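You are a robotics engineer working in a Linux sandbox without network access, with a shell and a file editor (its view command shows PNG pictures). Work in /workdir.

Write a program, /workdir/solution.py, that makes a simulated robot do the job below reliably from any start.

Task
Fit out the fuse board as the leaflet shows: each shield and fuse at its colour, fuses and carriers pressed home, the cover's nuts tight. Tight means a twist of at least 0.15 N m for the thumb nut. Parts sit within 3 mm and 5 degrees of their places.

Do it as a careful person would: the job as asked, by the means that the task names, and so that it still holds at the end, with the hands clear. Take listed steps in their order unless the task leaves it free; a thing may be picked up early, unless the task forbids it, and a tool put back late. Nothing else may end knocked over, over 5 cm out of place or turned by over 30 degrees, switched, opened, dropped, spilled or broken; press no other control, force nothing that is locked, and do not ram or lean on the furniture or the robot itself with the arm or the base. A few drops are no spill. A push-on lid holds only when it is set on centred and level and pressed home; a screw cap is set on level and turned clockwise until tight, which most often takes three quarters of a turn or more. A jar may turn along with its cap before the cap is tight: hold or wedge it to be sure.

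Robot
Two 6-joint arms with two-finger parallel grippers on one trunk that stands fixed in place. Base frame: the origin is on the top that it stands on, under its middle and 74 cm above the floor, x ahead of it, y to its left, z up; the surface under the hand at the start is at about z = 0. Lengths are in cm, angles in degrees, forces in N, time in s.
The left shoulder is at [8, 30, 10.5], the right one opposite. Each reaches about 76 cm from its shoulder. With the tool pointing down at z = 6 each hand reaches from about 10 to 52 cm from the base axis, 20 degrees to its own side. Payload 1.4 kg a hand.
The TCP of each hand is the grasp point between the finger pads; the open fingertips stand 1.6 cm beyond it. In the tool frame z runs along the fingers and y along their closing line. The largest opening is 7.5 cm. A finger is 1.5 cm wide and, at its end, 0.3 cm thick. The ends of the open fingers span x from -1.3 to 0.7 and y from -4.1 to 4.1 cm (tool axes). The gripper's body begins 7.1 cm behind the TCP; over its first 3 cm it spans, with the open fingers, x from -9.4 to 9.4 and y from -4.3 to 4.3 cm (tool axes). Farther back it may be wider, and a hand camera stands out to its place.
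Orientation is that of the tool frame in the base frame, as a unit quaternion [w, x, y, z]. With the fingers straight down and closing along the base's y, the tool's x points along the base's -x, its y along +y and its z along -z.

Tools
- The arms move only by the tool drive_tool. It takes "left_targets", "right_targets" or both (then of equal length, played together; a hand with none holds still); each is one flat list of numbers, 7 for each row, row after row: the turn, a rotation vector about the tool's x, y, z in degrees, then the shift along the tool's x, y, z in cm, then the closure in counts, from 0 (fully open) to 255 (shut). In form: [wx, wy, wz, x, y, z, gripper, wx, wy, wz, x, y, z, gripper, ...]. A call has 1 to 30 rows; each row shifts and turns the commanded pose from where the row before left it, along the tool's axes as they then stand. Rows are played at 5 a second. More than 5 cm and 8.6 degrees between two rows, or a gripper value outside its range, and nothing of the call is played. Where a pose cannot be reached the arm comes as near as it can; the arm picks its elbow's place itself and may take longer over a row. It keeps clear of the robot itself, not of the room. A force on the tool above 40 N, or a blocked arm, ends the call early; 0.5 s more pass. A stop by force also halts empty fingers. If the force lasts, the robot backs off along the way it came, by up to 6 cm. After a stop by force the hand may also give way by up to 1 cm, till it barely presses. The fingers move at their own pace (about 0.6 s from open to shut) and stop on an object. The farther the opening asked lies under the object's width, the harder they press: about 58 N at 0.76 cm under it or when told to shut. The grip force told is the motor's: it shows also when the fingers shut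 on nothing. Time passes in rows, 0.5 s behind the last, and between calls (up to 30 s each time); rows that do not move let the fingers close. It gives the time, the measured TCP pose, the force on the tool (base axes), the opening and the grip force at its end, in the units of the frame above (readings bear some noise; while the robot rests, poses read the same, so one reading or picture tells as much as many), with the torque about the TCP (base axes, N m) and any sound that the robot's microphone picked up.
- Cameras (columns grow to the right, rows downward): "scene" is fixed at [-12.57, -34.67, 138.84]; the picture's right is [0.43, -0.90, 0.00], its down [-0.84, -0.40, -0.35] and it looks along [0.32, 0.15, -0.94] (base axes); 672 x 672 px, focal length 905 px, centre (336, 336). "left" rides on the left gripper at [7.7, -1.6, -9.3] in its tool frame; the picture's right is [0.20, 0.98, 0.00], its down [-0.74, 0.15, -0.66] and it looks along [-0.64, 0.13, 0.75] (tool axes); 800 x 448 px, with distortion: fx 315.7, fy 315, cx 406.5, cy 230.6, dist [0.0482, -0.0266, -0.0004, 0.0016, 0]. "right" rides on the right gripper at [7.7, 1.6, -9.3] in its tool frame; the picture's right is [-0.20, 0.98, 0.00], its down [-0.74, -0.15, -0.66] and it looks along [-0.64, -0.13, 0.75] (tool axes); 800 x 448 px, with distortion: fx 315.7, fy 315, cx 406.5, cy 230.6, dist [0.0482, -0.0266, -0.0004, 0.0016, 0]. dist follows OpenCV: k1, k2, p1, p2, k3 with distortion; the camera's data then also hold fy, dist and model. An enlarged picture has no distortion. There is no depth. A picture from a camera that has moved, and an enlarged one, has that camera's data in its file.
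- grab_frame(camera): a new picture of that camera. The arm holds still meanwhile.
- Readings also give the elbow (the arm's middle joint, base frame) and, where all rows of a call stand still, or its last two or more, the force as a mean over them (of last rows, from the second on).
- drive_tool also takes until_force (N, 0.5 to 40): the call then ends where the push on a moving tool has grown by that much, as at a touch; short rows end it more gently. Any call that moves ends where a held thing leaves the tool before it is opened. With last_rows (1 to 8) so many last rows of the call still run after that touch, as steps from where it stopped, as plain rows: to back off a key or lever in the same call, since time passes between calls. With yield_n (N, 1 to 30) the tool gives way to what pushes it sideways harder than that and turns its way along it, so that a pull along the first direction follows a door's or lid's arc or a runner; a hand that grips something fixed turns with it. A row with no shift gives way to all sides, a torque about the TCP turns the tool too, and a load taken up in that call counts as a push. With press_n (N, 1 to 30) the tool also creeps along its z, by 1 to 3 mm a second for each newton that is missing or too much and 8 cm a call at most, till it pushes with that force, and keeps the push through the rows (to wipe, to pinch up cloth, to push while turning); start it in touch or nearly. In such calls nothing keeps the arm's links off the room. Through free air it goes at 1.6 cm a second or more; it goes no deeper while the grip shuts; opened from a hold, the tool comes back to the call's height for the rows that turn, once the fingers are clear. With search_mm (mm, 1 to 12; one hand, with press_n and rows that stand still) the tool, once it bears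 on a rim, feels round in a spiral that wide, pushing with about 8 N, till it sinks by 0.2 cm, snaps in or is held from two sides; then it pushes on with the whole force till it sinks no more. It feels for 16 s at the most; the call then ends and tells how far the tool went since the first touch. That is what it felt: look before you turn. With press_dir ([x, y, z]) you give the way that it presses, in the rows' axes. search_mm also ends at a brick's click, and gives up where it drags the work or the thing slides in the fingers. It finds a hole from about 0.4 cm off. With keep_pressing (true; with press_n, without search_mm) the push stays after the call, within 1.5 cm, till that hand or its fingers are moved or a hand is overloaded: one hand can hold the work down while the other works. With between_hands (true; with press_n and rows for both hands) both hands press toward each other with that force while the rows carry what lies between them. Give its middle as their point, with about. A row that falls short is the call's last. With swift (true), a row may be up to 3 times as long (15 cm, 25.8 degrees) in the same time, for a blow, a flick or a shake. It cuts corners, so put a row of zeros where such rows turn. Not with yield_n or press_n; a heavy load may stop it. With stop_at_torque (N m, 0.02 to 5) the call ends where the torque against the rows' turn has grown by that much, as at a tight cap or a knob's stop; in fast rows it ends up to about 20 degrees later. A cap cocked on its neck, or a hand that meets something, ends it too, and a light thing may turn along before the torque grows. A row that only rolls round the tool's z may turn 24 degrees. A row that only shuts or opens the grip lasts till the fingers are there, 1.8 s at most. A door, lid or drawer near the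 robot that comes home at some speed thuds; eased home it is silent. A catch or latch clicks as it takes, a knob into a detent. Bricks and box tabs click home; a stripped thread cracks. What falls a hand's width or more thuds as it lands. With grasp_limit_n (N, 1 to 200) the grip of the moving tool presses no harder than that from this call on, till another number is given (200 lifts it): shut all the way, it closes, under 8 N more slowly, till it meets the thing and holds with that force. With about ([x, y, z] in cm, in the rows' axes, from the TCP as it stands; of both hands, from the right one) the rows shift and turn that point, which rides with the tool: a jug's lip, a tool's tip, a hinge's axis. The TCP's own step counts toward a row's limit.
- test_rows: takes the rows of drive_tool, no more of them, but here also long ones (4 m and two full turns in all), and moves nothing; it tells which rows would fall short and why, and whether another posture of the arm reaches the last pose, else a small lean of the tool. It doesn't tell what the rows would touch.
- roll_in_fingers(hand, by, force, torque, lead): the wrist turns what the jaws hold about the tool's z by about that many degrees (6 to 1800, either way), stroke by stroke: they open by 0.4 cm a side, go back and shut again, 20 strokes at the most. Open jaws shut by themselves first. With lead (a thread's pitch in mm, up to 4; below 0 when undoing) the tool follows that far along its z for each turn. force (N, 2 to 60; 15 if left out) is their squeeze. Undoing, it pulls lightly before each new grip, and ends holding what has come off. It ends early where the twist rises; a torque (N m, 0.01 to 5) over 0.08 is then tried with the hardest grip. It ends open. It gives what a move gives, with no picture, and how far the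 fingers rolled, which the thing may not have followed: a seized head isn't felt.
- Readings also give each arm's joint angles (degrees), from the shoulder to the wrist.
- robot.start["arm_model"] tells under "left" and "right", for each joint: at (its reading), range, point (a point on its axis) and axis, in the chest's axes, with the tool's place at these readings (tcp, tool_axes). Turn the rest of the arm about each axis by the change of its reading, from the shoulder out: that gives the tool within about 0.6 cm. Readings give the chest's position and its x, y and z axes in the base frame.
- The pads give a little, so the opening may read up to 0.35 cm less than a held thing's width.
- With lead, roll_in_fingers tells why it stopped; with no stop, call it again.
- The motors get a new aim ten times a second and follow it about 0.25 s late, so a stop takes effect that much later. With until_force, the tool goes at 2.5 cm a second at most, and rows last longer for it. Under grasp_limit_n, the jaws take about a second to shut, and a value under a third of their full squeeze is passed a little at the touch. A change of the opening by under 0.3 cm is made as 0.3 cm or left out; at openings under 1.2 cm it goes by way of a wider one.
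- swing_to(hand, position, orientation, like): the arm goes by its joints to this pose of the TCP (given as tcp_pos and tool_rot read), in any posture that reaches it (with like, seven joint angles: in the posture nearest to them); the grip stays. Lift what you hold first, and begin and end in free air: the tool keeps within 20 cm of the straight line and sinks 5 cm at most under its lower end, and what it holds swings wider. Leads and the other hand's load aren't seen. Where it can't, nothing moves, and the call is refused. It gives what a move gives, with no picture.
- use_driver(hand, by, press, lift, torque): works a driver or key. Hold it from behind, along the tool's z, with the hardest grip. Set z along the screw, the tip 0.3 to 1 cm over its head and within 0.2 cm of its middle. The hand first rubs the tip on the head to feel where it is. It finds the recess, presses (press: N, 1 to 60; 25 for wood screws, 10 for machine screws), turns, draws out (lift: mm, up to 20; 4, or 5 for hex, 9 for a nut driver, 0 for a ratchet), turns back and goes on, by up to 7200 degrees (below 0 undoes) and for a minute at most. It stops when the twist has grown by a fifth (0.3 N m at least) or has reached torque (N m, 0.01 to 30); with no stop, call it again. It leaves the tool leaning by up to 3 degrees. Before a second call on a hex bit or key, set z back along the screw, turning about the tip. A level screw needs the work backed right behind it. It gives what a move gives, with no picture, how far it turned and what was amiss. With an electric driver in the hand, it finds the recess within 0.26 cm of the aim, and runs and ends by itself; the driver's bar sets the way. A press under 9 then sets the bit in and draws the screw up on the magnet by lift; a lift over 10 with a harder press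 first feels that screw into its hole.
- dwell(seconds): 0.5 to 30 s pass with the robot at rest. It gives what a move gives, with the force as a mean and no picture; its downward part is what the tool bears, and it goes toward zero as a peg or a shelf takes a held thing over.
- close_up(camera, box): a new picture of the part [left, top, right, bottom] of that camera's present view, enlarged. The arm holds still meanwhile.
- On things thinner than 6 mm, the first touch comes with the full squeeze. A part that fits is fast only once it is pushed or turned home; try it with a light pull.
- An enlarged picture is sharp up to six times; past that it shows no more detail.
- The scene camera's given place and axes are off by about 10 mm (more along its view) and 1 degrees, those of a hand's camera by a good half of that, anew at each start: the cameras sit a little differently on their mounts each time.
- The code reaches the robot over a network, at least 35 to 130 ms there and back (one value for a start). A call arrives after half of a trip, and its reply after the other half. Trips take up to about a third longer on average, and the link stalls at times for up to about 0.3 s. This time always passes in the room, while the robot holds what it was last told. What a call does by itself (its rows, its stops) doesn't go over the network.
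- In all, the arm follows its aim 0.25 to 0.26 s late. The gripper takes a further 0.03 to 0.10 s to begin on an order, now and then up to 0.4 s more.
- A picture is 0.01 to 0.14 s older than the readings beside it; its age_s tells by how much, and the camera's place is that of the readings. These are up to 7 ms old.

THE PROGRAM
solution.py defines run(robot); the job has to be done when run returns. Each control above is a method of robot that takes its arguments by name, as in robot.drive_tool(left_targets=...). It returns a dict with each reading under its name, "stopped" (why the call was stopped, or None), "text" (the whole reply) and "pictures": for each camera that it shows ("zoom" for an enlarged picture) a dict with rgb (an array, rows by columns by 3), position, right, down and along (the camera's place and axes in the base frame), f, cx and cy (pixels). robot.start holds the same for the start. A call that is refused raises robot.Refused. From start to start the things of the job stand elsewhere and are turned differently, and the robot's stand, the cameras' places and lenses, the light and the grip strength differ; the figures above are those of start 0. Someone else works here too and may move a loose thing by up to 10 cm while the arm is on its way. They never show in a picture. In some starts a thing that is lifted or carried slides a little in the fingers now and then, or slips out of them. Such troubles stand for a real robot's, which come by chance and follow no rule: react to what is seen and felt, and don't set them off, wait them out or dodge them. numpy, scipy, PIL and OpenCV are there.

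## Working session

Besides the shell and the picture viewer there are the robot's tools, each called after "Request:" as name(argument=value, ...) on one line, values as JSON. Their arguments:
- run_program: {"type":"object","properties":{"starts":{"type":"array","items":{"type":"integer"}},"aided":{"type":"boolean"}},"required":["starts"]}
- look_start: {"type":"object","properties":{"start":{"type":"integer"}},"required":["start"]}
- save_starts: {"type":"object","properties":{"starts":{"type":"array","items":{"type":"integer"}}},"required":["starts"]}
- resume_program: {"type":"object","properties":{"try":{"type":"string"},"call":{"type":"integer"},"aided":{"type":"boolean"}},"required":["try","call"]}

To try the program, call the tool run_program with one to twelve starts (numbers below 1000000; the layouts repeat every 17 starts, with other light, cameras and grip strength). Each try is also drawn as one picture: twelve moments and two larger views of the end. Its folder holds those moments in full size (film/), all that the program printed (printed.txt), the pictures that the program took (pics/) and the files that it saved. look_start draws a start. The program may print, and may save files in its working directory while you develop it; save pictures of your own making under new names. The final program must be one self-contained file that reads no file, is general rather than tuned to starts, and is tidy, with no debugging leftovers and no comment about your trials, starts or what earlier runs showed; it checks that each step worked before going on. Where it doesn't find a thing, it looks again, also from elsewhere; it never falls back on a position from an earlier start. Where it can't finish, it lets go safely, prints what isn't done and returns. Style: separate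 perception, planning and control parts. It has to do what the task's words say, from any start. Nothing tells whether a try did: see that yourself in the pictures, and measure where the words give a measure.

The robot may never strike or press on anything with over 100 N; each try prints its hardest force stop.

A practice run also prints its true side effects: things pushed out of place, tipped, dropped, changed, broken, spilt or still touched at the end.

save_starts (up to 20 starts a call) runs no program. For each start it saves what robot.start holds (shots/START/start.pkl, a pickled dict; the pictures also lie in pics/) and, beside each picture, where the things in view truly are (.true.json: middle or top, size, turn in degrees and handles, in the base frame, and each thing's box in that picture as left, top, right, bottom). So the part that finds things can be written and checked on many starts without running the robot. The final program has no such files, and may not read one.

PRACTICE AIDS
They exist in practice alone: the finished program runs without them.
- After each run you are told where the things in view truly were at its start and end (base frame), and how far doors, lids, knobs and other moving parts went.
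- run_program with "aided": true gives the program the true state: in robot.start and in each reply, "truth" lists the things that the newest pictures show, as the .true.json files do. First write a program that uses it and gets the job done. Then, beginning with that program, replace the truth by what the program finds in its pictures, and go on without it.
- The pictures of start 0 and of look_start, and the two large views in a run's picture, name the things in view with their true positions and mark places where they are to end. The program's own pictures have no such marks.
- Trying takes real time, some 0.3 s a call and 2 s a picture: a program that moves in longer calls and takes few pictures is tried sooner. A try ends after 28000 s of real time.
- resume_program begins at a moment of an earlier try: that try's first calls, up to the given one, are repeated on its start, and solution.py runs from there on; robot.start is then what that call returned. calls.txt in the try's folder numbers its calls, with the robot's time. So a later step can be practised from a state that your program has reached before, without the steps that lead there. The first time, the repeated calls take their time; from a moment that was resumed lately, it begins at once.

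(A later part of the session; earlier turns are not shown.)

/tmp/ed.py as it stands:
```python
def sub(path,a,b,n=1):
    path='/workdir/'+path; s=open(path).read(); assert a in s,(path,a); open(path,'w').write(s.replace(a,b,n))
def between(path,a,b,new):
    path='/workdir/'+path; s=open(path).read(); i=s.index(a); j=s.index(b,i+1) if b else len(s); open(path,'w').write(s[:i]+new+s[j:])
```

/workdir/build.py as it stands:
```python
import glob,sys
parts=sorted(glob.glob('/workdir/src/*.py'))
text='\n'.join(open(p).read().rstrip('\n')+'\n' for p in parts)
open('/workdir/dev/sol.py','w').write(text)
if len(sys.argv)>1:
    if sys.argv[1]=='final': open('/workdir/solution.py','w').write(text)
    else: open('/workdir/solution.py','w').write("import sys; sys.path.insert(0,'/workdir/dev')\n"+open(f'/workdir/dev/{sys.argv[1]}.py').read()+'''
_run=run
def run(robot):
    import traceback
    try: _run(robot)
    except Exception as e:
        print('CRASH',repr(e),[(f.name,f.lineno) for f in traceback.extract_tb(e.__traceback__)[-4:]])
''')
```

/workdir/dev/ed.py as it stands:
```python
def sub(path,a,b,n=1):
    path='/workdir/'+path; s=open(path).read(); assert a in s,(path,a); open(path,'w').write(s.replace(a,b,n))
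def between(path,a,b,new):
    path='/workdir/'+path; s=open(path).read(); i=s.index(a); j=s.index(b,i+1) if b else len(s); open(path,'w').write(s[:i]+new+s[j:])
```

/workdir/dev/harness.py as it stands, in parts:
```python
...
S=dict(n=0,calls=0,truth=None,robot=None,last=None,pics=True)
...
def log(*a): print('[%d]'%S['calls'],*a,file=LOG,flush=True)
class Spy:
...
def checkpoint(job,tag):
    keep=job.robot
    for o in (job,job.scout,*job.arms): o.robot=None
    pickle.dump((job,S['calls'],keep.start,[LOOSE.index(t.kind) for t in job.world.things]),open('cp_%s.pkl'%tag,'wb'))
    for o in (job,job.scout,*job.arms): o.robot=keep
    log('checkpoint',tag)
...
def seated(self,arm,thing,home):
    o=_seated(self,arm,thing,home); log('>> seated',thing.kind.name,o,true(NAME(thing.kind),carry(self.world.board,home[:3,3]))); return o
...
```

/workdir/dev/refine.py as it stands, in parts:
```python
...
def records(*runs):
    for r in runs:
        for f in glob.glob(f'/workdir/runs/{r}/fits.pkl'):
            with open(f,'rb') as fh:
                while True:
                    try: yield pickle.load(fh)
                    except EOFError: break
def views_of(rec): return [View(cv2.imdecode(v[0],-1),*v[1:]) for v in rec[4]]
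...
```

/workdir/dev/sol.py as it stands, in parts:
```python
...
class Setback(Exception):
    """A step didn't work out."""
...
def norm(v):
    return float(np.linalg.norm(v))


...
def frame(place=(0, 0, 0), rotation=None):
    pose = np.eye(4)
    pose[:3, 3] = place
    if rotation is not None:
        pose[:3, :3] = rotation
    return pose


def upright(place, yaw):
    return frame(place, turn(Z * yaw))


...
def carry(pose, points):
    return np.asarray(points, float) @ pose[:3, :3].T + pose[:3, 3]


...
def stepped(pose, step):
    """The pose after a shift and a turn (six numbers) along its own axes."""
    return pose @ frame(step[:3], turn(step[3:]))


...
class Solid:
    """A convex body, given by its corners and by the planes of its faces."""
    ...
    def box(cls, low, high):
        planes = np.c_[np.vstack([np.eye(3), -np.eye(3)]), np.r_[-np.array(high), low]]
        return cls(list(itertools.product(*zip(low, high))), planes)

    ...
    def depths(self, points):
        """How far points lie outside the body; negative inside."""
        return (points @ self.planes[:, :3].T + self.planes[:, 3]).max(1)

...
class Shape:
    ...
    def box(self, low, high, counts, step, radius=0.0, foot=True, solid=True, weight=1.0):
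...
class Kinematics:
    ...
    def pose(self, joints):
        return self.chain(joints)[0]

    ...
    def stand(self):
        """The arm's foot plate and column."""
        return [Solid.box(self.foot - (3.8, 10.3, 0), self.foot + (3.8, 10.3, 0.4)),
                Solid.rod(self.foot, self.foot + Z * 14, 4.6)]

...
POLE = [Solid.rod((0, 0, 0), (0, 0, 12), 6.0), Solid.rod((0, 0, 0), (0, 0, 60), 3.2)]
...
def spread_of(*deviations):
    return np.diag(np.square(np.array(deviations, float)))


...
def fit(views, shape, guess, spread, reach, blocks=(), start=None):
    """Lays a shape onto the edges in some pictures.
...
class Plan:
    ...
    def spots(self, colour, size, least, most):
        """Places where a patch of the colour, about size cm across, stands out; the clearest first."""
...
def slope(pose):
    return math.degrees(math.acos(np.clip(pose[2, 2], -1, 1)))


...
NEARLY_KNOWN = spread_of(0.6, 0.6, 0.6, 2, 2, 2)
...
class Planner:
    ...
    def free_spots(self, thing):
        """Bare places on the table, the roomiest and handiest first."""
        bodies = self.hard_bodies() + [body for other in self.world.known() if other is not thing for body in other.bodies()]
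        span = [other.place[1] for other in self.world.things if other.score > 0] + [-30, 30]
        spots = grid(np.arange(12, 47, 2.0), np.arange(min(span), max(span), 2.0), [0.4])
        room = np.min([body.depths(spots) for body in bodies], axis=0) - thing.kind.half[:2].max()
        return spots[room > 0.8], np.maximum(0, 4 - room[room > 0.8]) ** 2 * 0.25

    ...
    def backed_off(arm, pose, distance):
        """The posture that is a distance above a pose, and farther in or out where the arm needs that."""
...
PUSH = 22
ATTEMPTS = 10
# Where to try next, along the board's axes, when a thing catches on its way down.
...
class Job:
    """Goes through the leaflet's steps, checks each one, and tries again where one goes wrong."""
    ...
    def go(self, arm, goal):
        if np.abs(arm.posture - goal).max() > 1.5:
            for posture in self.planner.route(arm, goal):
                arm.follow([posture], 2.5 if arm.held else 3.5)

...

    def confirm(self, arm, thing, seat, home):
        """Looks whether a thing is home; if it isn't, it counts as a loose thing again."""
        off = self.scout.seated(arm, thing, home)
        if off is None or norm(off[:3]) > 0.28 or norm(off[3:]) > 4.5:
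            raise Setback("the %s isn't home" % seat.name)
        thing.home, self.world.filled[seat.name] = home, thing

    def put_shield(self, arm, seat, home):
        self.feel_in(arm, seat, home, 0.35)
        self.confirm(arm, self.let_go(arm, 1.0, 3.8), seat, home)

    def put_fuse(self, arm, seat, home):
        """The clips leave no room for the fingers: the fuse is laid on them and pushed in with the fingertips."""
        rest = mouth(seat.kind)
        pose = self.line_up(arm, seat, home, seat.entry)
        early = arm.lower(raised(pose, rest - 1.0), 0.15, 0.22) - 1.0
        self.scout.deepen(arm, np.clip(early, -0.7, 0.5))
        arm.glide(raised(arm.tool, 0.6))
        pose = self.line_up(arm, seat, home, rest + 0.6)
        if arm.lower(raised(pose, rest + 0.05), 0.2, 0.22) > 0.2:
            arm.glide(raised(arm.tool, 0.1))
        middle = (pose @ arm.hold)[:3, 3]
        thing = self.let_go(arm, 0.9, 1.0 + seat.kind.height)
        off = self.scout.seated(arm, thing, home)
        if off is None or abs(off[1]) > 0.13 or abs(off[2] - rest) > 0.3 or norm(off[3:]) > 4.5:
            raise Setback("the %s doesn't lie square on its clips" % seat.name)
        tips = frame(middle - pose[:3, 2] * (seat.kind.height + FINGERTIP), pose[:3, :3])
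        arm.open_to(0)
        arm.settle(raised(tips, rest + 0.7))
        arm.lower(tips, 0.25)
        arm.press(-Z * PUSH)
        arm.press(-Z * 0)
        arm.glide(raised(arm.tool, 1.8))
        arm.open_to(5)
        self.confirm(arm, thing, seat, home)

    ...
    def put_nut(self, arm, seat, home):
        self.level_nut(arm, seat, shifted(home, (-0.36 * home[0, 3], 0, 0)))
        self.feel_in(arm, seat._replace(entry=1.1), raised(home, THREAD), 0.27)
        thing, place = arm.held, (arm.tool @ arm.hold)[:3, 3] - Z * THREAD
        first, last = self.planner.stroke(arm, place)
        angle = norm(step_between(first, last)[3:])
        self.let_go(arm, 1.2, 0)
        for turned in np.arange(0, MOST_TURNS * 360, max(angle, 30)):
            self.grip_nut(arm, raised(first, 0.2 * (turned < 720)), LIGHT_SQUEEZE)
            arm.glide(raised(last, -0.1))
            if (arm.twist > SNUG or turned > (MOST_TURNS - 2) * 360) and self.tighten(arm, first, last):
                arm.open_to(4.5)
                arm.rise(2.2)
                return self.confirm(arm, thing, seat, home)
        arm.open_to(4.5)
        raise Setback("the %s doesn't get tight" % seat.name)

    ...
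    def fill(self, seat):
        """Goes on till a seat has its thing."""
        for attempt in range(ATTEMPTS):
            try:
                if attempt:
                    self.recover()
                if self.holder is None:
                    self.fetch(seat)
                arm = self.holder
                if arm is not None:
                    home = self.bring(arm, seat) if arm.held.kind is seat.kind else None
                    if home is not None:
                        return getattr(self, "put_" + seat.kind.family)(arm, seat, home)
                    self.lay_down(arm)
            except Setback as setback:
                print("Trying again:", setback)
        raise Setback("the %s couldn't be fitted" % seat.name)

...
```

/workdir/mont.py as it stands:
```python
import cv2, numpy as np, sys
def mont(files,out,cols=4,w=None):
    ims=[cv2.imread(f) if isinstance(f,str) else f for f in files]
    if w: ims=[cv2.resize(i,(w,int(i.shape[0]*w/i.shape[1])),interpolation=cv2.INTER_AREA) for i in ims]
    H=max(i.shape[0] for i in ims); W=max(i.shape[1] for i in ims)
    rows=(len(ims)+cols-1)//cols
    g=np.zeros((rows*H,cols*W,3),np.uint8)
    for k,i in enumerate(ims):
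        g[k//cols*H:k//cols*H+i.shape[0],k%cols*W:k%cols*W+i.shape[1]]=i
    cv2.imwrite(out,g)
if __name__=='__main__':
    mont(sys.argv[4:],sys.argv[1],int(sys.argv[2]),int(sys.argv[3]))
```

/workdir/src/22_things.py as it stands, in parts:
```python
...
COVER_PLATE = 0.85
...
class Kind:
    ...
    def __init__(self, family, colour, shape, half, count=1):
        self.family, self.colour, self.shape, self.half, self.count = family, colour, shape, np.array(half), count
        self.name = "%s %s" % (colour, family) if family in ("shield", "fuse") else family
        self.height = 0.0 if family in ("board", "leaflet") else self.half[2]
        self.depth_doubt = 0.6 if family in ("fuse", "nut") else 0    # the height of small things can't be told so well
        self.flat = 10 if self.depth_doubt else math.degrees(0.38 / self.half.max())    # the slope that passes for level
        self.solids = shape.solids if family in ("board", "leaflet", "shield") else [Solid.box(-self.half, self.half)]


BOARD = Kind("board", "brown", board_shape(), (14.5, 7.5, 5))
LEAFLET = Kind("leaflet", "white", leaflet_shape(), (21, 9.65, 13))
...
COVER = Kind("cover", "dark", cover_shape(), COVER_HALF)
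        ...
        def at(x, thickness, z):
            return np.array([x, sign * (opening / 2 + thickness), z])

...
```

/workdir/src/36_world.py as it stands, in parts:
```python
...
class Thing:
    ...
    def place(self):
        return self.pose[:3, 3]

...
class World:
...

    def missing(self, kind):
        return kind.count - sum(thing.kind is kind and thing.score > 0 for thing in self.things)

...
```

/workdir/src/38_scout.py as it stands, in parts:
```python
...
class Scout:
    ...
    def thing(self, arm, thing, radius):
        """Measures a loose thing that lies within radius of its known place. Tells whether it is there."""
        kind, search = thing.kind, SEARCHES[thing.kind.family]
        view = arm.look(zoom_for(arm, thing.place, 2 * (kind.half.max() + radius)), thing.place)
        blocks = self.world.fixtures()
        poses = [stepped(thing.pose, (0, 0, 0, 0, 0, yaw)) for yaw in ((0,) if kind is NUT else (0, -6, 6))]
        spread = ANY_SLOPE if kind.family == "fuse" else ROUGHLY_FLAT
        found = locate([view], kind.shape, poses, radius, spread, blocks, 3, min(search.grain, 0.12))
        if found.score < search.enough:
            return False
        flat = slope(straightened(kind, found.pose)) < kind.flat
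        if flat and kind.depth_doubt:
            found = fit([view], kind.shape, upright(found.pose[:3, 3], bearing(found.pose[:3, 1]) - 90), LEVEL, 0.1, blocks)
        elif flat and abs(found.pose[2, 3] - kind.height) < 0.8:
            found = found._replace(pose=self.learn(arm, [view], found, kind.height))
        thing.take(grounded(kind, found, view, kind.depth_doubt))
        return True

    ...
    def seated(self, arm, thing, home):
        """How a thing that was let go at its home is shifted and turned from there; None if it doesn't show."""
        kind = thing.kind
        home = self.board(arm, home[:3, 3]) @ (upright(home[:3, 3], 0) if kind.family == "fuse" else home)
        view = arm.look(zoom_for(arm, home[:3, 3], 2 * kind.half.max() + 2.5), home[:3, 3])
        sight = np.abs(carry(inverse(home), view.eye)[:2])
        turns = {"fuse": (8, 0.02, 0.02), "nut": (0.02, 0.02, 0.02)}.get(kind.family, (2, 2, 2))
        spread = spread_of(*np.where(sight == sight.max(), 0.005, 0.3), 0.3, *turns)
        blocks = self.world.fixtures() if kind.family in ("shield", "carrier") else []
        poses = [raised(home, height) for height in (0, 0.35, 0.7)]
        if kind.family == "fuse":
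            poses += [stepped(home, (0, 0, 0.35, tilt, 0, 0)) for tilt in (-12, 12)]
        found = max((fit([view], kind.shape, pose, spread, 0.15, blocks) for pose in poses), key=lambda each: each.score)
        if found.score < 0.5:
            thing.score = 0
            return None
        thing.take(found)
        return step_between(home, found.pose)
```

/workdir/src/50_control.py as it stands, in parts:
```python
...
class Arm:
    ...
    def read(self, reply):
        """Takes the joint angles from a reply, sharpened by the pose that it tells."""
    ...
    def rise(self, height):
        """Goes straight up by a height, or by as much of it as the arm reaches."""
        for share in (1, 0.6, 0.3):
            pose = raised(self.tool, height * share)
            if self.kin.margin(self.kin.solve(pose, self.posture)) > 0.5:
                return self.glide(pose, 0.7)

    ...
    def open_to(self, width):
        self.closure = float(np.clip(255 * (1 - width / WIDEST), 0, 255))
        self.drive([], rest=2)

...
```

View /workdir/v/a.jpg

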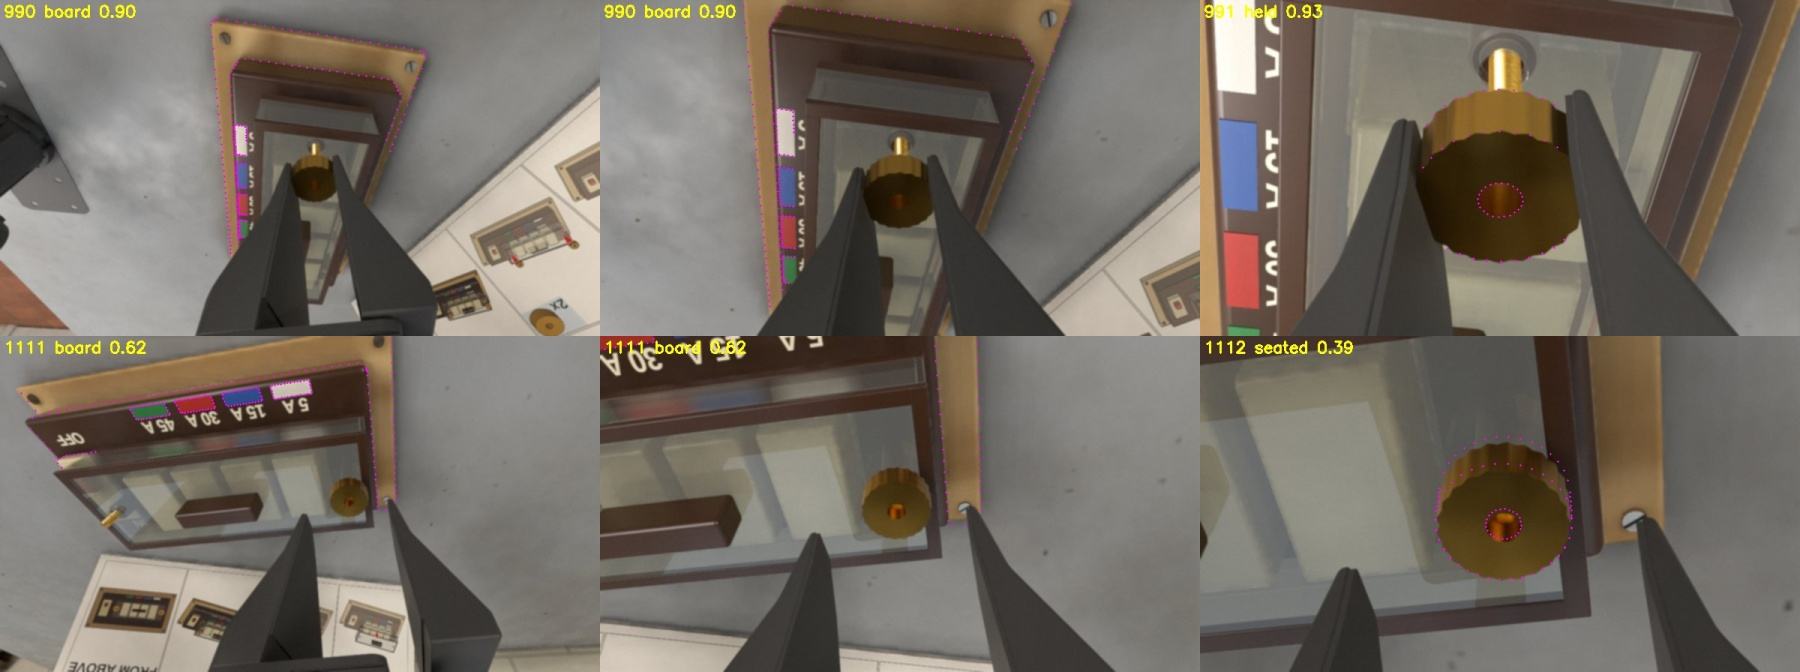

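```bash
cd /workdir && python3 - <<'E'
import sys; sys.path.insert(0,'/workdir/dev')
from ed import *
sub('src/22_things.py','''        self.solids = shape.solids if family in ("board", "leaflet", "shield") else [Solid.box(-self.half, self.half)]
''','''        self.solids = shape.solids if family in ("board", "leaflet", "shield") else [Solid.box(-self.half, self.half)]
        if family == "cover":
            self.solids = [Solid.box(-self.half, (*self.half[:2], COVER_PLATE))] + shape.solids
''')
E
python3 build.py; cd dev; cat > t_b2.py <<'E'
from refine import *
recs=[r for r in records('035_start30') if r[0]=='board']
B=upright((32.55,-29.16,0),-89.15)
cov=[s.at(B@frame((0,0,8.3))) for s in COVER.solids]
for name,sp,reaches,newb in (('old',NEARLY_KNOWN,(.3,),0),('two',NEARLY_KNOWN,(.12,.3),0),('two+stud',NEARLY_KNOWN,(.12,.3),1),('tight',spread_of(.4,.4,.4,.4,.4,.6),(.12,.3),1)):
    out=[]
    for r in recs[::3]+[recs[4]]:
        v=views_of(r); bl=r[6]
        if newb: bl=[b for b in bl if b.radius<9]+cov
        f=max((fit(v,BOARD.shape,B,sp,x,bl) for x in reaches),key=lambda f:f.score)
        out.append(np.r_[f.score,slope(f.pose),carry(f.pose,(-8.3,0,10))-carry(B,(-8.3,0,10))])
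    out=np.array(out); print(name,out.mean(0),out.std(0),out[-1])
E
python3 t_b2.py
```

```text
old [ 0.88  0.53 -0.03 -0.07  0.01] [0.06 0.54 0.06 0.14 0.05] [ 0.61  2.08 -0.3  -0.17  0.18]
two [ 0.88  0.54 -0.03 -0.07  0.01] [0.06 0.55 0.06 0.14 0.04] [ 0.61  2.08 -0.3  -0.17  0.18]
two+stud [ 0.88  0.38  0.02 -0.06 -0.02] [0.07 0.17 0.04 0.06 0.03] [ 0.57  0.47 -0.07 -0.14 -0.01]
tight [ 0.87  0.31  0.02 -0.05 -0.03] [0.07 0.12 0.04 0.06 0.03] [ 0.56  0.43 -0.07 -0.14 -0.01]
```

```bash
cd /workdir && python3 - <<'E'
import sys; sys.path.insert(0,'/workdir/dev')
from ed import *
sub('src/38_scout.py','''        if flat and kind.depth_doubt:
            found = fit(''','''        if flat and kind.family == "fuse":
            found = fit(''')
sub('src/38_scout.py','''        elif flat and abs(found.pose[2, 3] - kind.height) < 0.8:''','''        elif flat and abs(found.pose[2, 3] - kind.height) < 0.9:''')
sub('src/38_scout.py','''        turns = {"fuse": (8, 0.02, 0.02), "nut": (0.02, 0.02, 0.02)}.get(kind.family, (2, 2, 2))
''','''        turns = (8, 0.02, 0.02) if kind.family == "fuse" else (2, 2, 2)
''')
sub('src/38_scout.py','''        if found.score < 0.5:
            thing.score = 0
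            return None
''','''        if found.score < 0.5:
            return None
''')
between('src/60_job.py','    def confirm(self','    def put_shield','''    def confirm(self, arm, thing, seat, home):
        """Looks whether a thing is home, from two more places if it doesn't seem so."""
        start, thing.score = arm.tool, 0
        for yaw in (0, 35, -35):
            posture = self.planner.backed_off(arm, stepped(start, (0, 0, 0, 0, 0, yaw)), 3) if yaw else arm.posture
            if posture is not None:
                self.go(arm, posture)
                off = self.scout.seated(arm, thing, home)
                if off is not None and norm(off[:3]) < 0.28 and norm(off[3:]) < 4.5:
                    return self.world.fit_in(thing, seat, home)
        raise Setback("the %s isn't home" % seat.name)

''')
sub('src/60_job.py','''                arm.open_to(4.5)
                arm.rise(2.2)
                return self.confirm(arm, thing, seat, home)
''','''                arm.open_to(4.5)
                arm.rise(2.2)
                return self.world.fit_in(thing, seat, home)
''')
sub('src/36_world.py','''    def missing(self''','''    def fit_in(self, thing, seat, home):
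        thing.home, thing.score, self.filled[seat.name] = home, 1.0, thing

    def missing(self''')
sub('src/40_planning.py','''        return spots[room > 0.8], np.maximum(0, 4 - room[room > 0.8]) ** 2 * 0.25''','''        robot = np.min([body.depths(spots) for body in POLE + [arm.kin.stand()[1] for arm in self.arms]], axis=0)
        costs = 0.25 * np.maximum(0, 4 - room) ** 2 + 0.08 * np.maximum(0, 14 - robot) ** 2
        return spots[room > 0.8], costs[room > 0.8]''')
sub('src/60_job.py','''        if off is None or abs(off[1]) > 0.13 or abs(off[2] - rest) > 0.3 or norm(off[3:]) > 4.5:
''','''        if off is None or abs(off[1]) > 0.13 or abs(off[2] - rest) > 0.3 or norm(off[3:]) > 4.5:
''')
sub('src/60_job.py','ATTEMPTS = 10','ATTEMPTS = 8')
E
cat > dev/e_full.py <<'E'
from harness import *
_fill=Job.fill
def fill(self,seat):
    log('==',seat.name,'t %.0f'%S['last'].get('clock',0)); _fill(self,seat); checkpoint(self,seat.name.replace(' ',''))
Job.fill=fill
_survey=Job.survey
def survey(self):
    _survey(self); log('   known',[(t.kind.name,t.place.round(1).tolist(),round(t.score,2)) for t in self.world.things]); checkpoint(self,'survey')
Job.survey=survey
def run(robot):
    t0=time.time(); sol.run(Spy(robot)); log('real %.0f'%(time.time()-t0))
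    L=open('log.txt').read().split('\n'); import builtins
    builtins.print(len([l for l in L if 'Trying again' in l]),'setbacks;',[l for l in L if '!!' in l][-1])
E
python3 build.py e_full; python3 lint.py
```

```text
(no output)
```

Request:
run_program(starts=[35,41], aided=true)

```text
start 35: the program ran to its end; ended at 1587 s after 4011 calls; force stops 0; side effects: fuse rest was pushed out of place; picture: runs/036_start35/film.png
truly, at the start (base frame, cm): white fuse shield middle [42.6, 10.2, 0.5], turned -86.0 degrees; blue fuse shield middle [34.9, -2.0, 0.5], turned 43.0 degrees; red fuse shield middle [50.5, 12.5, 0.5], turned -61.0 degrees; green fuse shield middle [33.3, 6.9, 0.5], turned -78.0 degrees; fuse cover middle [46.2, -58.4, 2.6], turned 81.0 degrees; white cartridge fuse middle [41.5, 3.0, 0.3], turned -107.0 degrees; blue cartridge fuse middle [13.8, -1.8, 0.5], turned 152.0 degrees; red cartridge fuse middle [34.3, 15.0, 0.6], turned -24.0 degrees; green cartridge fuse middle [17.9, 7.2, 0.8], turned 84.0 degrees; fuse carrier middle [19.4, -34.0, 1.6], turned -138.0 degrees; fuse carrier middle [22.1, -51.1, 1.6], turned 168.0 degrees; fuse carrier middle [29.5, -49.5, 1.6], turned -128.0 degrees; fuse carrier middle [14.8, -59.7, 1.6], turned -39.0 degrees; thumb nut middle [42.1, 26.5, 0.7], turned 63.0 degrees; thumb nut middle [10.6, 14.1, 0.7], turned 119.0 degrees; fuse board leaflet middle [62.6, -23.6, 13.3], turned -80.0 degrees
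truly, at the end (base frame, cm): white fuse shield middle [32.5, -14.8, 4.7], turned -90.0 degrees; blue fuse shield middle [32.5, -18.3, 4.7], turned 90.0 degrees; red fuse shield middle [32.5, -21.8, 4.7], turned -90.0 degrees; green fuse shield middle [32.5, -25.1, 4.7], turned 91.0 degrees; fuse cover middle [46.2, -58.4, 2.6], turned 81.0 degrees; white cartridge fuse middle [32.5, -14.9, 6.5], turned -90.0 degrees; blue cartridge fuse middle [32.5, -18.3, 6.7], turned 90.0 degrees; red cartridge fuse middle [32.5, -21.7, 6.8], turned 90.0 degrees; green cartridge fuse middle [18.1, 8.4, 0.8], turned 75.0 degrees; fuse carrier middle [19.4, -34.0, 1.6], turned -138.0 degrees; fuse carrier middle [22.1, -51.1, 1.6], turned 168.0 degrees; fuse carrier middle [29.5, -49.5, 1.6], turned -128.0 degrees; fuse carrier middle [15.1, -60.2, 1.6], turned -44.0 degrees; thumb nut middle [42.1, 26.5, 0.7], turned 63.0 degrees; thumb nut middle [10.6, 14.1, 0.7], turned 119.0 degrees
15 setbacks; [4011] !! Not done: green fuse, white carrier, blue carrier, red carrier, green carrier, cover, left nut, right nut

start 41: the program ran to its end; ended at 692 s after 1238 calls; force stops 0; side effects: none; picture: runs/036_start41/film.png
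truly, at the start (base frame, cm): white fuse shield middle [29.6, -10.3, 0.5], turned -88.0 degrees; blue fuse shield middle [35.6, -12.9, 0.5], turned -174.0 degrees; red fuse shield middle [50.3, 4.7, 0.5], turned -128.0 degrees; green fuse shield middle [39.2, -5.3, 0.5], turned -109.0 degrees; fuse cover middle [35.5, -61.5, 2.6], turned -102.0 degrees; white cartridge fuse middle [6.7, -8.3, 0.3], turned 19.0 degrees; blue cartridge fuse middle [17.7, -12.8, 0.5], turned 22.0 degrees; red cartridge fuse middle [20.0, 7.4, 0.6], turned 9.0 degrees; green cartridge fuse middle [17.3, -8.3, 0.8], turned 16.0 degrees; fuse carrier middle [12.4, -46.0, 1.6], turned 5.0 degrees; fuse carrier middle [4.2, -53.3, 1.6], turned 67.0 degrees; fuse carrier middle [16.5, -53.2, 1.6], turned -53.0 degrees; fuse carrier middle [17.9, -61.5, 1.6], turned 36.0 degrees; thumb nut middle [24.5, -2.8, 0.7], turned 148.0 degrees; thumb nut middle [27.6, 2.8, 0.7], turned -81.0 degrees; fuse board leaflet middle [58.7, -28.0, 13.3], turned -106.0 degrees
truly, at the end (base frame, cm): white fuse shield middle [32.4, -24.9, 4.7], turned 90.0 degrees; blue fuse shield middle [32.4, -28.3, 4.7], turned 90.0 degrees; red fuse shield middle [32.5, -31.6, 4.7], turned -90.0 degrees; green fuse shield middle [32.5, -35.1, 4.7], turned 90.0 degrees; fuse cover middle [35.5, -61.5, 2.6], turned -102.0 degrees; white cartridge fuse middle [32.5, -24.9, 6.5], turned -96.0 degrees; blue cartridge fuse middle [32.6, -28.4, 7.3], turned 84.0 degrees; red cartridge fuse middle [20.0, 7.4, 0.6], turned 9.0 degrees; green cartridge fuse middle [17.3, -8.4, 0.8], turned 17.0 degrees; fuse carrier middle [12.4, -46.0, 1.6], turned 5.0 degrees; fuse carrier middle [4.2, -53.3, 1.6], turned 67.0 degrees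; fuse carrier middle [16.5, -53.2, 1.6], turned -53.0 degrees; fuse carrier middle [17.9, -61.5, 1.6], turned 36.0 degrees; thumb nut middle [24.5, -2.8, 0.7], turned 148.0 degrees; thumb nut middle [27.6, 2.8, 0.7], turned -81.0 degrees; fuse rest middle [13.9, -12.4, 1.2], turned -74.0 degrees
8 setbacks; [1238] !! Not done: blue fuse, red fuse, green fuse, white carrier, blue carrier, red carrier, green carrier, cover, left nut, right nut
```

```bash
cd /workdir; cat > sumlog.py <<'E'
import sys,re
for d in sys.argv[1:]:
    print('##',d); out=[]; low=0; last=None
    for l in open(f'/workdir/runs/{d}/log.txt'):
        l=l.rstrip()
        m=re.match(r'\[(\d+)\] *(.*)',l)
        if not m: continue
        n,t=m.groups()
        if t.startswith('=='): out.append('\n[%s]%s:'%(n,t[2:].split(' t ')[0]))
        elif t.startswith('!!'): out.append('<%s %s>'%(n,t[3:].replace('Trying again: ','')[:70]))
        elif t.startswith('choose'): out.append(('R' if 'relay' in t else 'D')+('l' if ' left ' in t else 'r'))
        elif t.startswith('lower'): out.append('.')
        elif t.startswith('..') and 'thud' in t: out.append('THUD')
        elif t.startswith('real'): out.append(t)
    print(' '.join(out).replace('. .','..').replace('. .','..'))
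E
python3 sumlog.py 036_start35 036_start41
```

```text
## 036_start35

[56] white shield: Dl <68 no clear way for the left arm> <70 no clear way for the left arm> <72 no clear way for the left arm> <74 no clear way for the left arm> . 
[109] blue shield: Dr . 
[166] red shield: Rl . Rl . Dr . 
[534] green shield: Dr ... 
[606] white fuse: Dr ... 
[676] blue fuse: Dr .. <739 the blue fuse doesn't lie square on its clips> Dr <752 the fingers didn't shut on the blue fuse as they should> Dr ... 
[823] red fuse: Rl . Rl Rl . Dr ... <1347 the red fuse isn't home> Dr Rr . Dr Dr ... 
[1462] green fuse: Rr <1480 the green fuse isn't where it was> Dr Rr <1946 the green fuse isn't where it was> Dr Rr <2410 the green fuse isn't where it was> Dr Rr <2884 the green fuse isn't where it was> Dr <2932 the green fuse isn't where it was> Dr Rr <3402 the green fuse isn't where it was> Dr Rr <3523 the green fuse isn't where it was> Dr Rr <4008 the green fuse isn't where it was> <4008 Stopped: the green fuse couldn't be fitted> <4011 Not done: green fuse, white carrier, blue carrier, red carrier, green > real 1976
## 036_start41

[56] white shield: Dr . 
[103] blue shield: Dr <112 the blue shield has gone> Dr . 
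[157] red shield: Dr . 
[205] green shield: Dr . 
[247] white fuse: Rr . Dr Dr ... 
[392] blue fuse: Rl Rl . Dr Dr .. <1151 the blue fuse doesn't lie square on its clips> Dr <1170 the fingers didn't shut on the blue fuse as they should> Dr <1182 the fingers didn't shut on the blue fuse as they should> Dr <1193 the fingers didn't shut on the blue fuse as they should> Dr <1208 the fingers didn't shut on the blue fuse as they should> Dr <1221 the fingers didn't shut on the blue fuse as they should> Dr <1236 the fingers didn't shut on the blue fuse as they should> <1236 Stopped: the blue fuse couldn't be fitted> <1238 Not done: blue fuse, red fuse, green fuse, white carrier, blue carrier> real 778
```

```bash
cd /workdir && cat > lg.sh <<'E'
#!/bin/bash
# lg.sh run from to [width]
awk -v a=$2 -v b=$3 -F'[][]' '$2>=a && $2<=b' /workdir/runs/$1/log.txt | grep -v "board [lr]" | sed 's/  */ /g; s/\[ /[/g' | cut -c1-${4:-170} | head -${5:-45}
E
chmod +x lg.sh; ./lg.sh 036_start35 56 80 900 14;  ./lg.sh 036_start35 166 480 170 30
```

```text
[56] observe 8.3s rest [25.6, 4.7, 1.2] 0.97; cover [44.9, -58.9, 2.6] 0.93; carrier [28.3, -49.8, 1.6] 0.97; carrier [18.4, -34.2, 1.6] 0.95; carrier [20.9, -51.2, 1.6] 0.88; carrier [52.4, 55.7, 1.6] 0.69; white shield [42.3, 9.7, 0.5] 0.97; blue shield [34.4, -2.3, 0.5] 0.97; red shield [50.2, 12.0, 0.5] 0.94; green shield [32.9, 6.5, 0.5] 0.97; nut [42.0, 26.1, 0.7] 0.94; nut [10.3, 14.0, 0.7] 0.92; white fuse [41.1, 2.6, 0.3] 0.92; blue fuse [13.2, -2.0, 0.5] 0.85; red fuse [33.9, 14.6, 0.6] 0.90; green fuse [17.5, 7.0, 0.8] 0.93
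[56] observe 8.2s 
[56] known [('rest', [25.6, 4.7, 1.2], np.float64(0.96)), ('cover', [44.9, -58.9, 2.6], np.float64(0.93)), ('carrier', [28.3, -49.8, 1.6], np.float64(0.97)), ('carrier', [18.4, -34.2, 1.6], np.float64(0.96)), ('carrier', [20.9, -51.2, 1.6], np.float64(0.91)), ('carrier', [52.4, 55.7, 1.6], np.float64(0.7)), ('white shield', [42.3, 9.7, 0.5], np.float64(0.94)), ('blue shield', [34.4, -2.3, 0.5], np.float64(0.97)), ('red shield', [50.2, 12.0, 0.5], np.float64(0.94)), ('green shield', [32.9, 6.5, 0.5], np.float64(0.91)), ('nut', [42.0, 26.1, 0.7], np.float64(0.94)), ('nut', [10.3, 14.0, 0.7], np.float64(0.92)), ('white fuse', [41.1, 2.6, 0.3], np.float64(0.92)), ('blue fuse', [13.2, -2.0, 0.5], np.float64(0.84)), ('red fuse', [33.9, 14.6, 0.6], np.float64(0.9)), ('green fuse', [17.5, 7.0, 0.8], np.float64(0.93))]
[56] checkpoint survey
[56] == white shield t 69
[56] choose white shield [42.29 9.72 0.5 ] left cost 2.1 open 6.9 skew 0 lean 25 direct
[59] observe 1.8s 
[60] thing l 0.97 [42. 9.39 -0. ] slope 0.7 yaw 93.6 
[62] thing l 0.97 [41.97 9.3 0.47] slope 0.2 yaw 93.4 
[68] held l 0.95 [42.01 9.18 2.48] slope 0.2 yaw 94.1 grip [0.76 -0.02 1.43 -39.09 -0.59 -175.21] w 5.20
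[68] !! Trying again: no clear way for the left arm
[69] held l 0.95 [42.01 9.17 2.48] slope 0.3 yaw 94.1 grip [0.77 -0.02 1.43 -39.11 -0.59 -175.21] w 5.20
[70] !! Trying again: no clear way for the left arm
[71] held l 0.97 [42.04 9.21 5.35] slope 0.2 yaw 93.9 grip [0.73 -0.01 1.41 -39.08 -0.36 -175.39] w 5.20
[166] seated r 0.85 [31.55 -18.78 4.69] slope 0.5 yaw 88.3 
[166] >> seated blue shield [-0. 0. -0.03 -0.32 -0.31 -0.28] [([32.5, -18.3, 4.7], 90.0, 0, [4.2, 5.2])]
[166] checkpoint blueshield
[166] == red shield t 0
[166] choose red shield [49.97 11.55 -0.15] left cost 0.3 open 6.9 skew 0 lean 10 relay
[173] observe 1.0s white fuse [40.8, 2.1, -0.3] 0.77
[174] thing l 0.97 [50.2 11.7 0.22] slope 0.4 yaw 117.8 
[176] thing l 0.93 [50.16 11.7 0.15] slope 0.5 yaw 117.9 
[178] thing l 0.94 [50.15 11.7 0.42] slope 0.3 yaw 117.8 
[184] held l 0.94 [50.08 11.86 2.61] slope 0.3 yaw 117.9 grip [0.01 0. 1.45 -16.46 0.11 -179.06] w 5.20
[204] observe 1.9s 
[205] held l 0.95 [17.91 -4.89 7.16] slope 0.4 yaw -160.5 grip [0.01 0.01 1.45 16.58 -0.34 179.23] w 5.20
[209] lower 1.14 z 2.28 F [-1.2 0.1 4.3]
[371] choose red shield [17.85 -4.75 0.84] left cost 0.0 open 6.9 skew 0 lean 0 relay
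[376] observe 1.4s 
[377] thing l 0.96 [18.13 -4.69 0.96] slope 0.6 yaw 20.0 
[381] thing l 0.95 [17.92 -4.45 0.65] slope 0.2 yaw 20.0 
[383] thing l 0.95 [17.94 -4.42 0.63] slope 0.2 yaw 20.1 
[385] thing l 0.96 [17.93 -4.4 0.6 ] slope 0.2 yaw 20.1 
[387] thing l 0.96 [17.93 -4.42 0.56] slope 0.1 yaw 20.0 
[393] held l 0.96 [17.93 -4.38 0.56] slope 0.1 yaw 20.1 grip [7.89 -1.3 2.6 -2.21 -1.2 -158.01] w 5.16
[473] observe 0.8s 
[474] held l 0.00 [17.36 -9.1 6.32] slope 1.6 yaw 59.4 grip [7.89 -1.3 2.6 -2.21 -1.2 -158.01] w 5.16
[476] lower 1.68 z 3.98 F [0.7 -0.9 1.2]
[479] choose red shield [17.96 -8.32 1.27] right cost 0.1 open 6.9 skew 0 lean 1 direct
```

View /workdir/runs/036_start35/film.png

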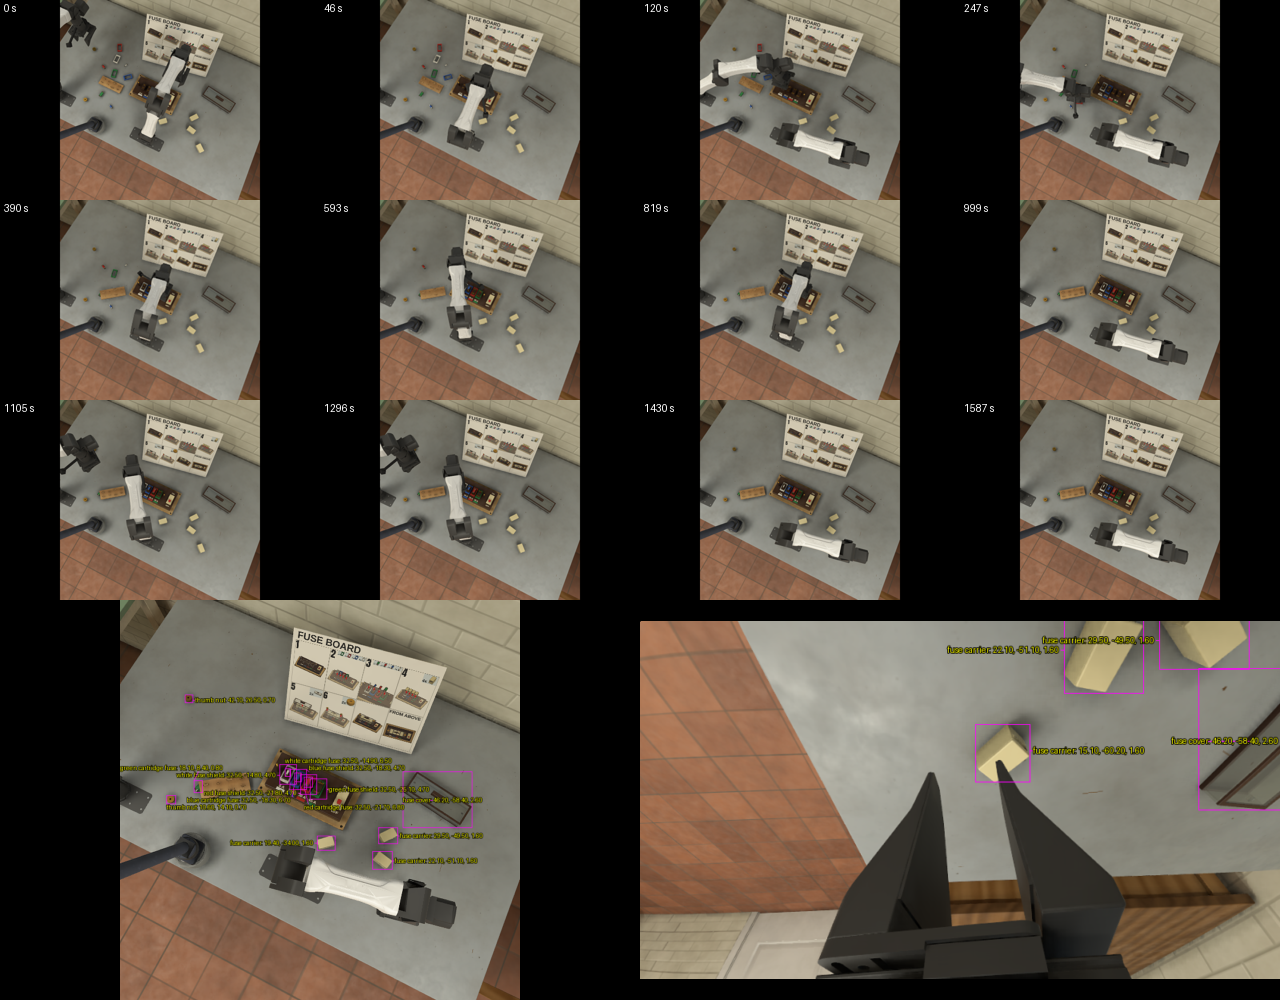

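```bash
cd /workdir && sed -n '372,394p' runs/036_start35/calls.txt | cut -c1-200; python3 mont.py v/a.jpg 3 600 runs/036_start35/dbg/0204* runs/036_start35/dbg/037[67]* runs/036_start35/dbg/038[17]* runs/036_start35/dbg/0393*
```

```text
372 265.4 s drive_tool
373 266.5 s drive_tool
374 271.9 s drive_tool
375 273.0 s drive_tool
376 273.1 s close_up
377 274.5 s close_up
378 274.6 s test_rows
379 281.2 s drive_tool
380 282.0 s drive_tool
381 282.0 s close_up
382 288.3 s drive_tool
383 288.3 s close_up
384 294.6 s drive_tool
385 294.6 s close_up
386 300.9 s drive_tool
387 300.9 s close_up
388 307.2 s drive_tool
389 313.4 s drive_tool
390 319.6 s drive_tool
391 321.2 s drive_tool
392 327.6 s drive_tool
393 327.6 s close_up
394 327.9 s test_rows
```

View /workdir/v/a.jpg

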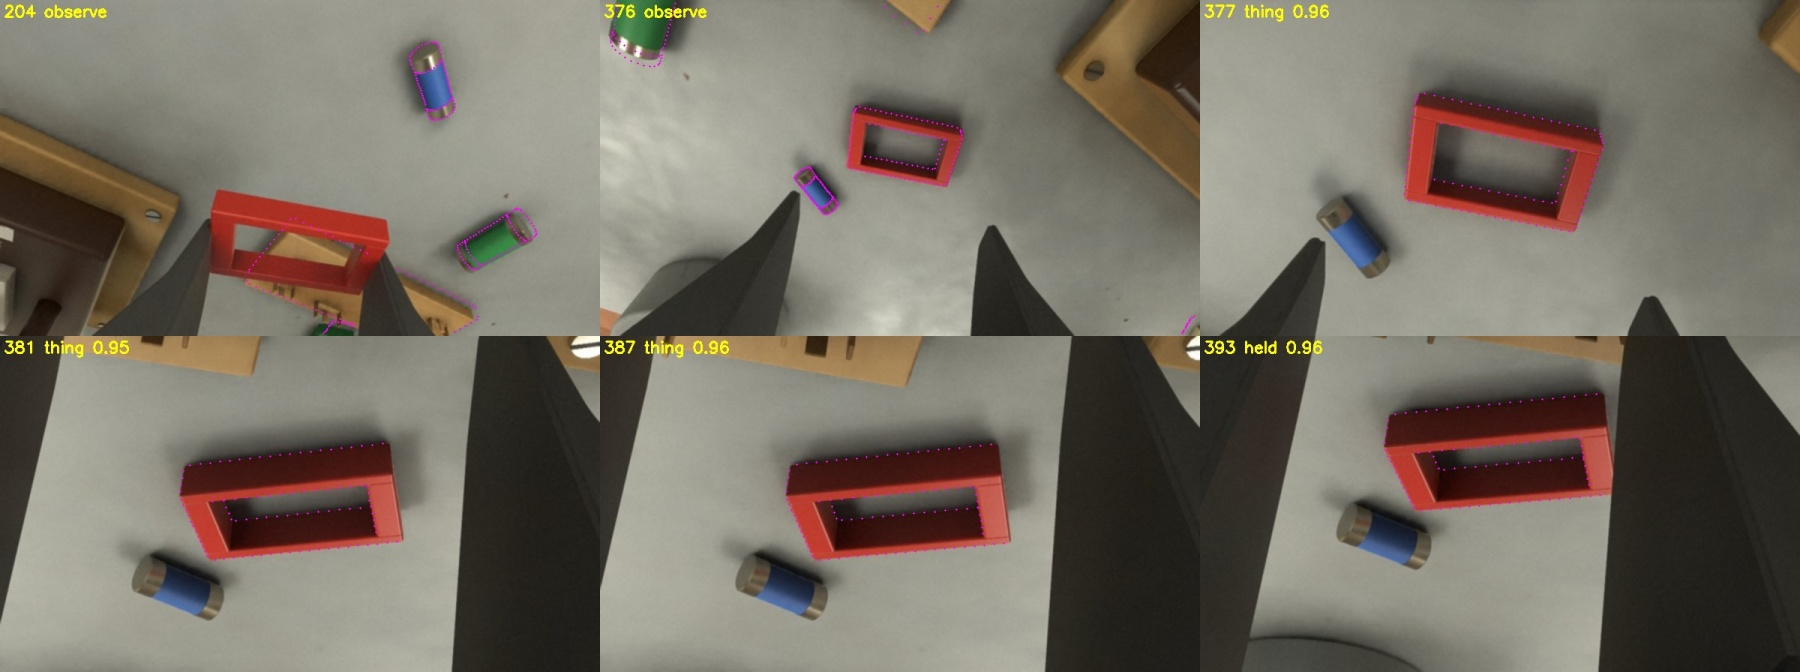

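```bash
cd /workdir && grep -rh "fall short" runs/*/log.txt runs/*/printed.txt 2>/dev/null | cut -c1-420 | head -4; ./lg.sh 036_start35 700 760 200; ./lg.sh 036_start35 1290 1365 200 20
```

```text
right hand would fall short: row 2 (row 2: joint 4 at its end (1 is at the shoulder); short by 24.8 cm and 0.0 degrees; no clear posture reaches the last pose from here)
[700] held r 0.95 [31.93 -18.76 8.99] slope 19.8 yaw -91.1 grip [-0.54 -0.05 1.6 -31.02 -0.09 177.02] w 2.48
[706] held r 0.90 [31.91 -19. 8.31] slope 20.0 yaw -90.3 grip [-0.56 -0.05 1.59 -31.06 -0.16 177.26] w 2.48
[723] lower 0.46 z 8.47 F [-0.2 0.4 2.9]
[727] held r 0.93 [32.19 -18.72 7.51] slope 20.4 yaw -90.7 grip [-0.69 0.02 0.96 -31.05 -0.13 177.18] w 2.48
[731] held r 0.94 [32.02 -18.5 7.45] slope 20.2 yaw -90.5 grip [-0.68 0.02 0.96 -31.05 -0.14 177.22] w 2.48
[734] lower 0.16 z 8.63 F [0.6 0.3 3.8]
[739] seated r 0.49 [31.99 -18.79 7.34] slope 6.1 yaw -90.6 
[739] >> seated blue fuse None [([32.7, -18.3, 7.3], -87.0, 21, [6.6, 8.0])]
[739] !! Trying again: the blue fuse doesn't lie square on its clips
[740] choose blue fuse [32.12 -18.79 7.49] right cost 0.0 open 4.2 skew 0 lean 0 direct
[743] observe 0.0s blue fuse [32.1, -18.8, 7.5] 0.20
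[744] thing r 0.93 [32.19 -18.72 7.09] slope 0.0 yaw -87.1 
[746] thing r 0.95 [32.2 -18.68 7.07] slope 0.0 yaw -86.5 
[752] !! Trying again: the fingers didn't shut on the blue fuse as they should
[753] choose blue fuse [32.2 -18.68 7.07] right cost 0.4 open 4.2 skew 0 lean 0 direct
[756] observe 0.8s blue fuse [32.2, -18.7, 7.1] 0.20
[757] thing r 0.91 [31.88 -18.72 6.97] slope 1.5 yaw -87.3 
[759] thing r 0.89 [31.91 -18.57 7.26] slope 1.9 yaw -86.2 
[1293] held r 0.86 [32.02 -22. 9.22] slope 3.7 yaw -88.7 grip [0.02 0.1 1.53 3.95 -0.04 2.64] w 2.80
[1298] held r 0.83 [32.15 -21.88 8.65] slope 0.8 yaw -90.2 grip [0.02 0.1 1.53 3.95 -0.03 2.86] w 2.80
[1312] lower 0.68 z 8.65 F [0.2 0.7 1.8]
[1316] held r 0.89 [32.19 -21.93 7.97] slope 0.9 yaw -90.7 grip [0.24 0.02 1.2 3.95 -0.04 2.67] w 2.80
[1322] lower 0.06 z 8.79 F [0. 1.2 0.3]
[1327] seated r 0.53 [32.02 -22.03 7.44] slope 1.1 yaw -90.5 
[1327] >> seated red fuse [0. -0.04 0.69 1.2 -0. -0. ] [([32.4, -21.7, 7.5], 88.0, 3, [6.8, 8.2])]
[1336] lower 0.61 z 9.61 F [1.6 1.4 3.3]
[1337] press z 9.11 F [-0.24 0.85 19.19]
[1338] press z 9.35 F [-0.03 0.04 1.25]
[1343] seated r 0.90 [32.04 -22. 7.17] slope 15.4 yaw -90.6 
[1343] >> seated red fuse [-0. -0.07 0.42 -15.2 -0. -0. ] [([32.4, -21.7, 7.2], 90.0, 15, [6.2, 8.2])]
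[1347] seated r 0.90 [31.96 -22. 7.14] slope 17.3 yaw -90.6 
[1347] >> seated red fuse [0. -0.08 0.4 -17.17 -0. -0. ] [([32.4, -21.7, 7.2], 90.0, 15, [6.2, 8.2])]
[1347] !! Trying again: the red fuse isn't home
[1348] choose red fuse [31.96 -22. 7.14] right cost 4.3 open 4.5 skew 0 lean 26 direct
[1351] observe 0.1s 
[1352] thing r 0.92 [31.95 -21.97 7.27] slope 20.4 yaw -91.3 
[1352] choose red fuse [31.95 -21.97 7.27] right cost 1.0 open 2.3 skew 0 lean 0 relay
[1355] observe 0.0s red fuse [32.0, -22.0, 7.3] 0.20
```

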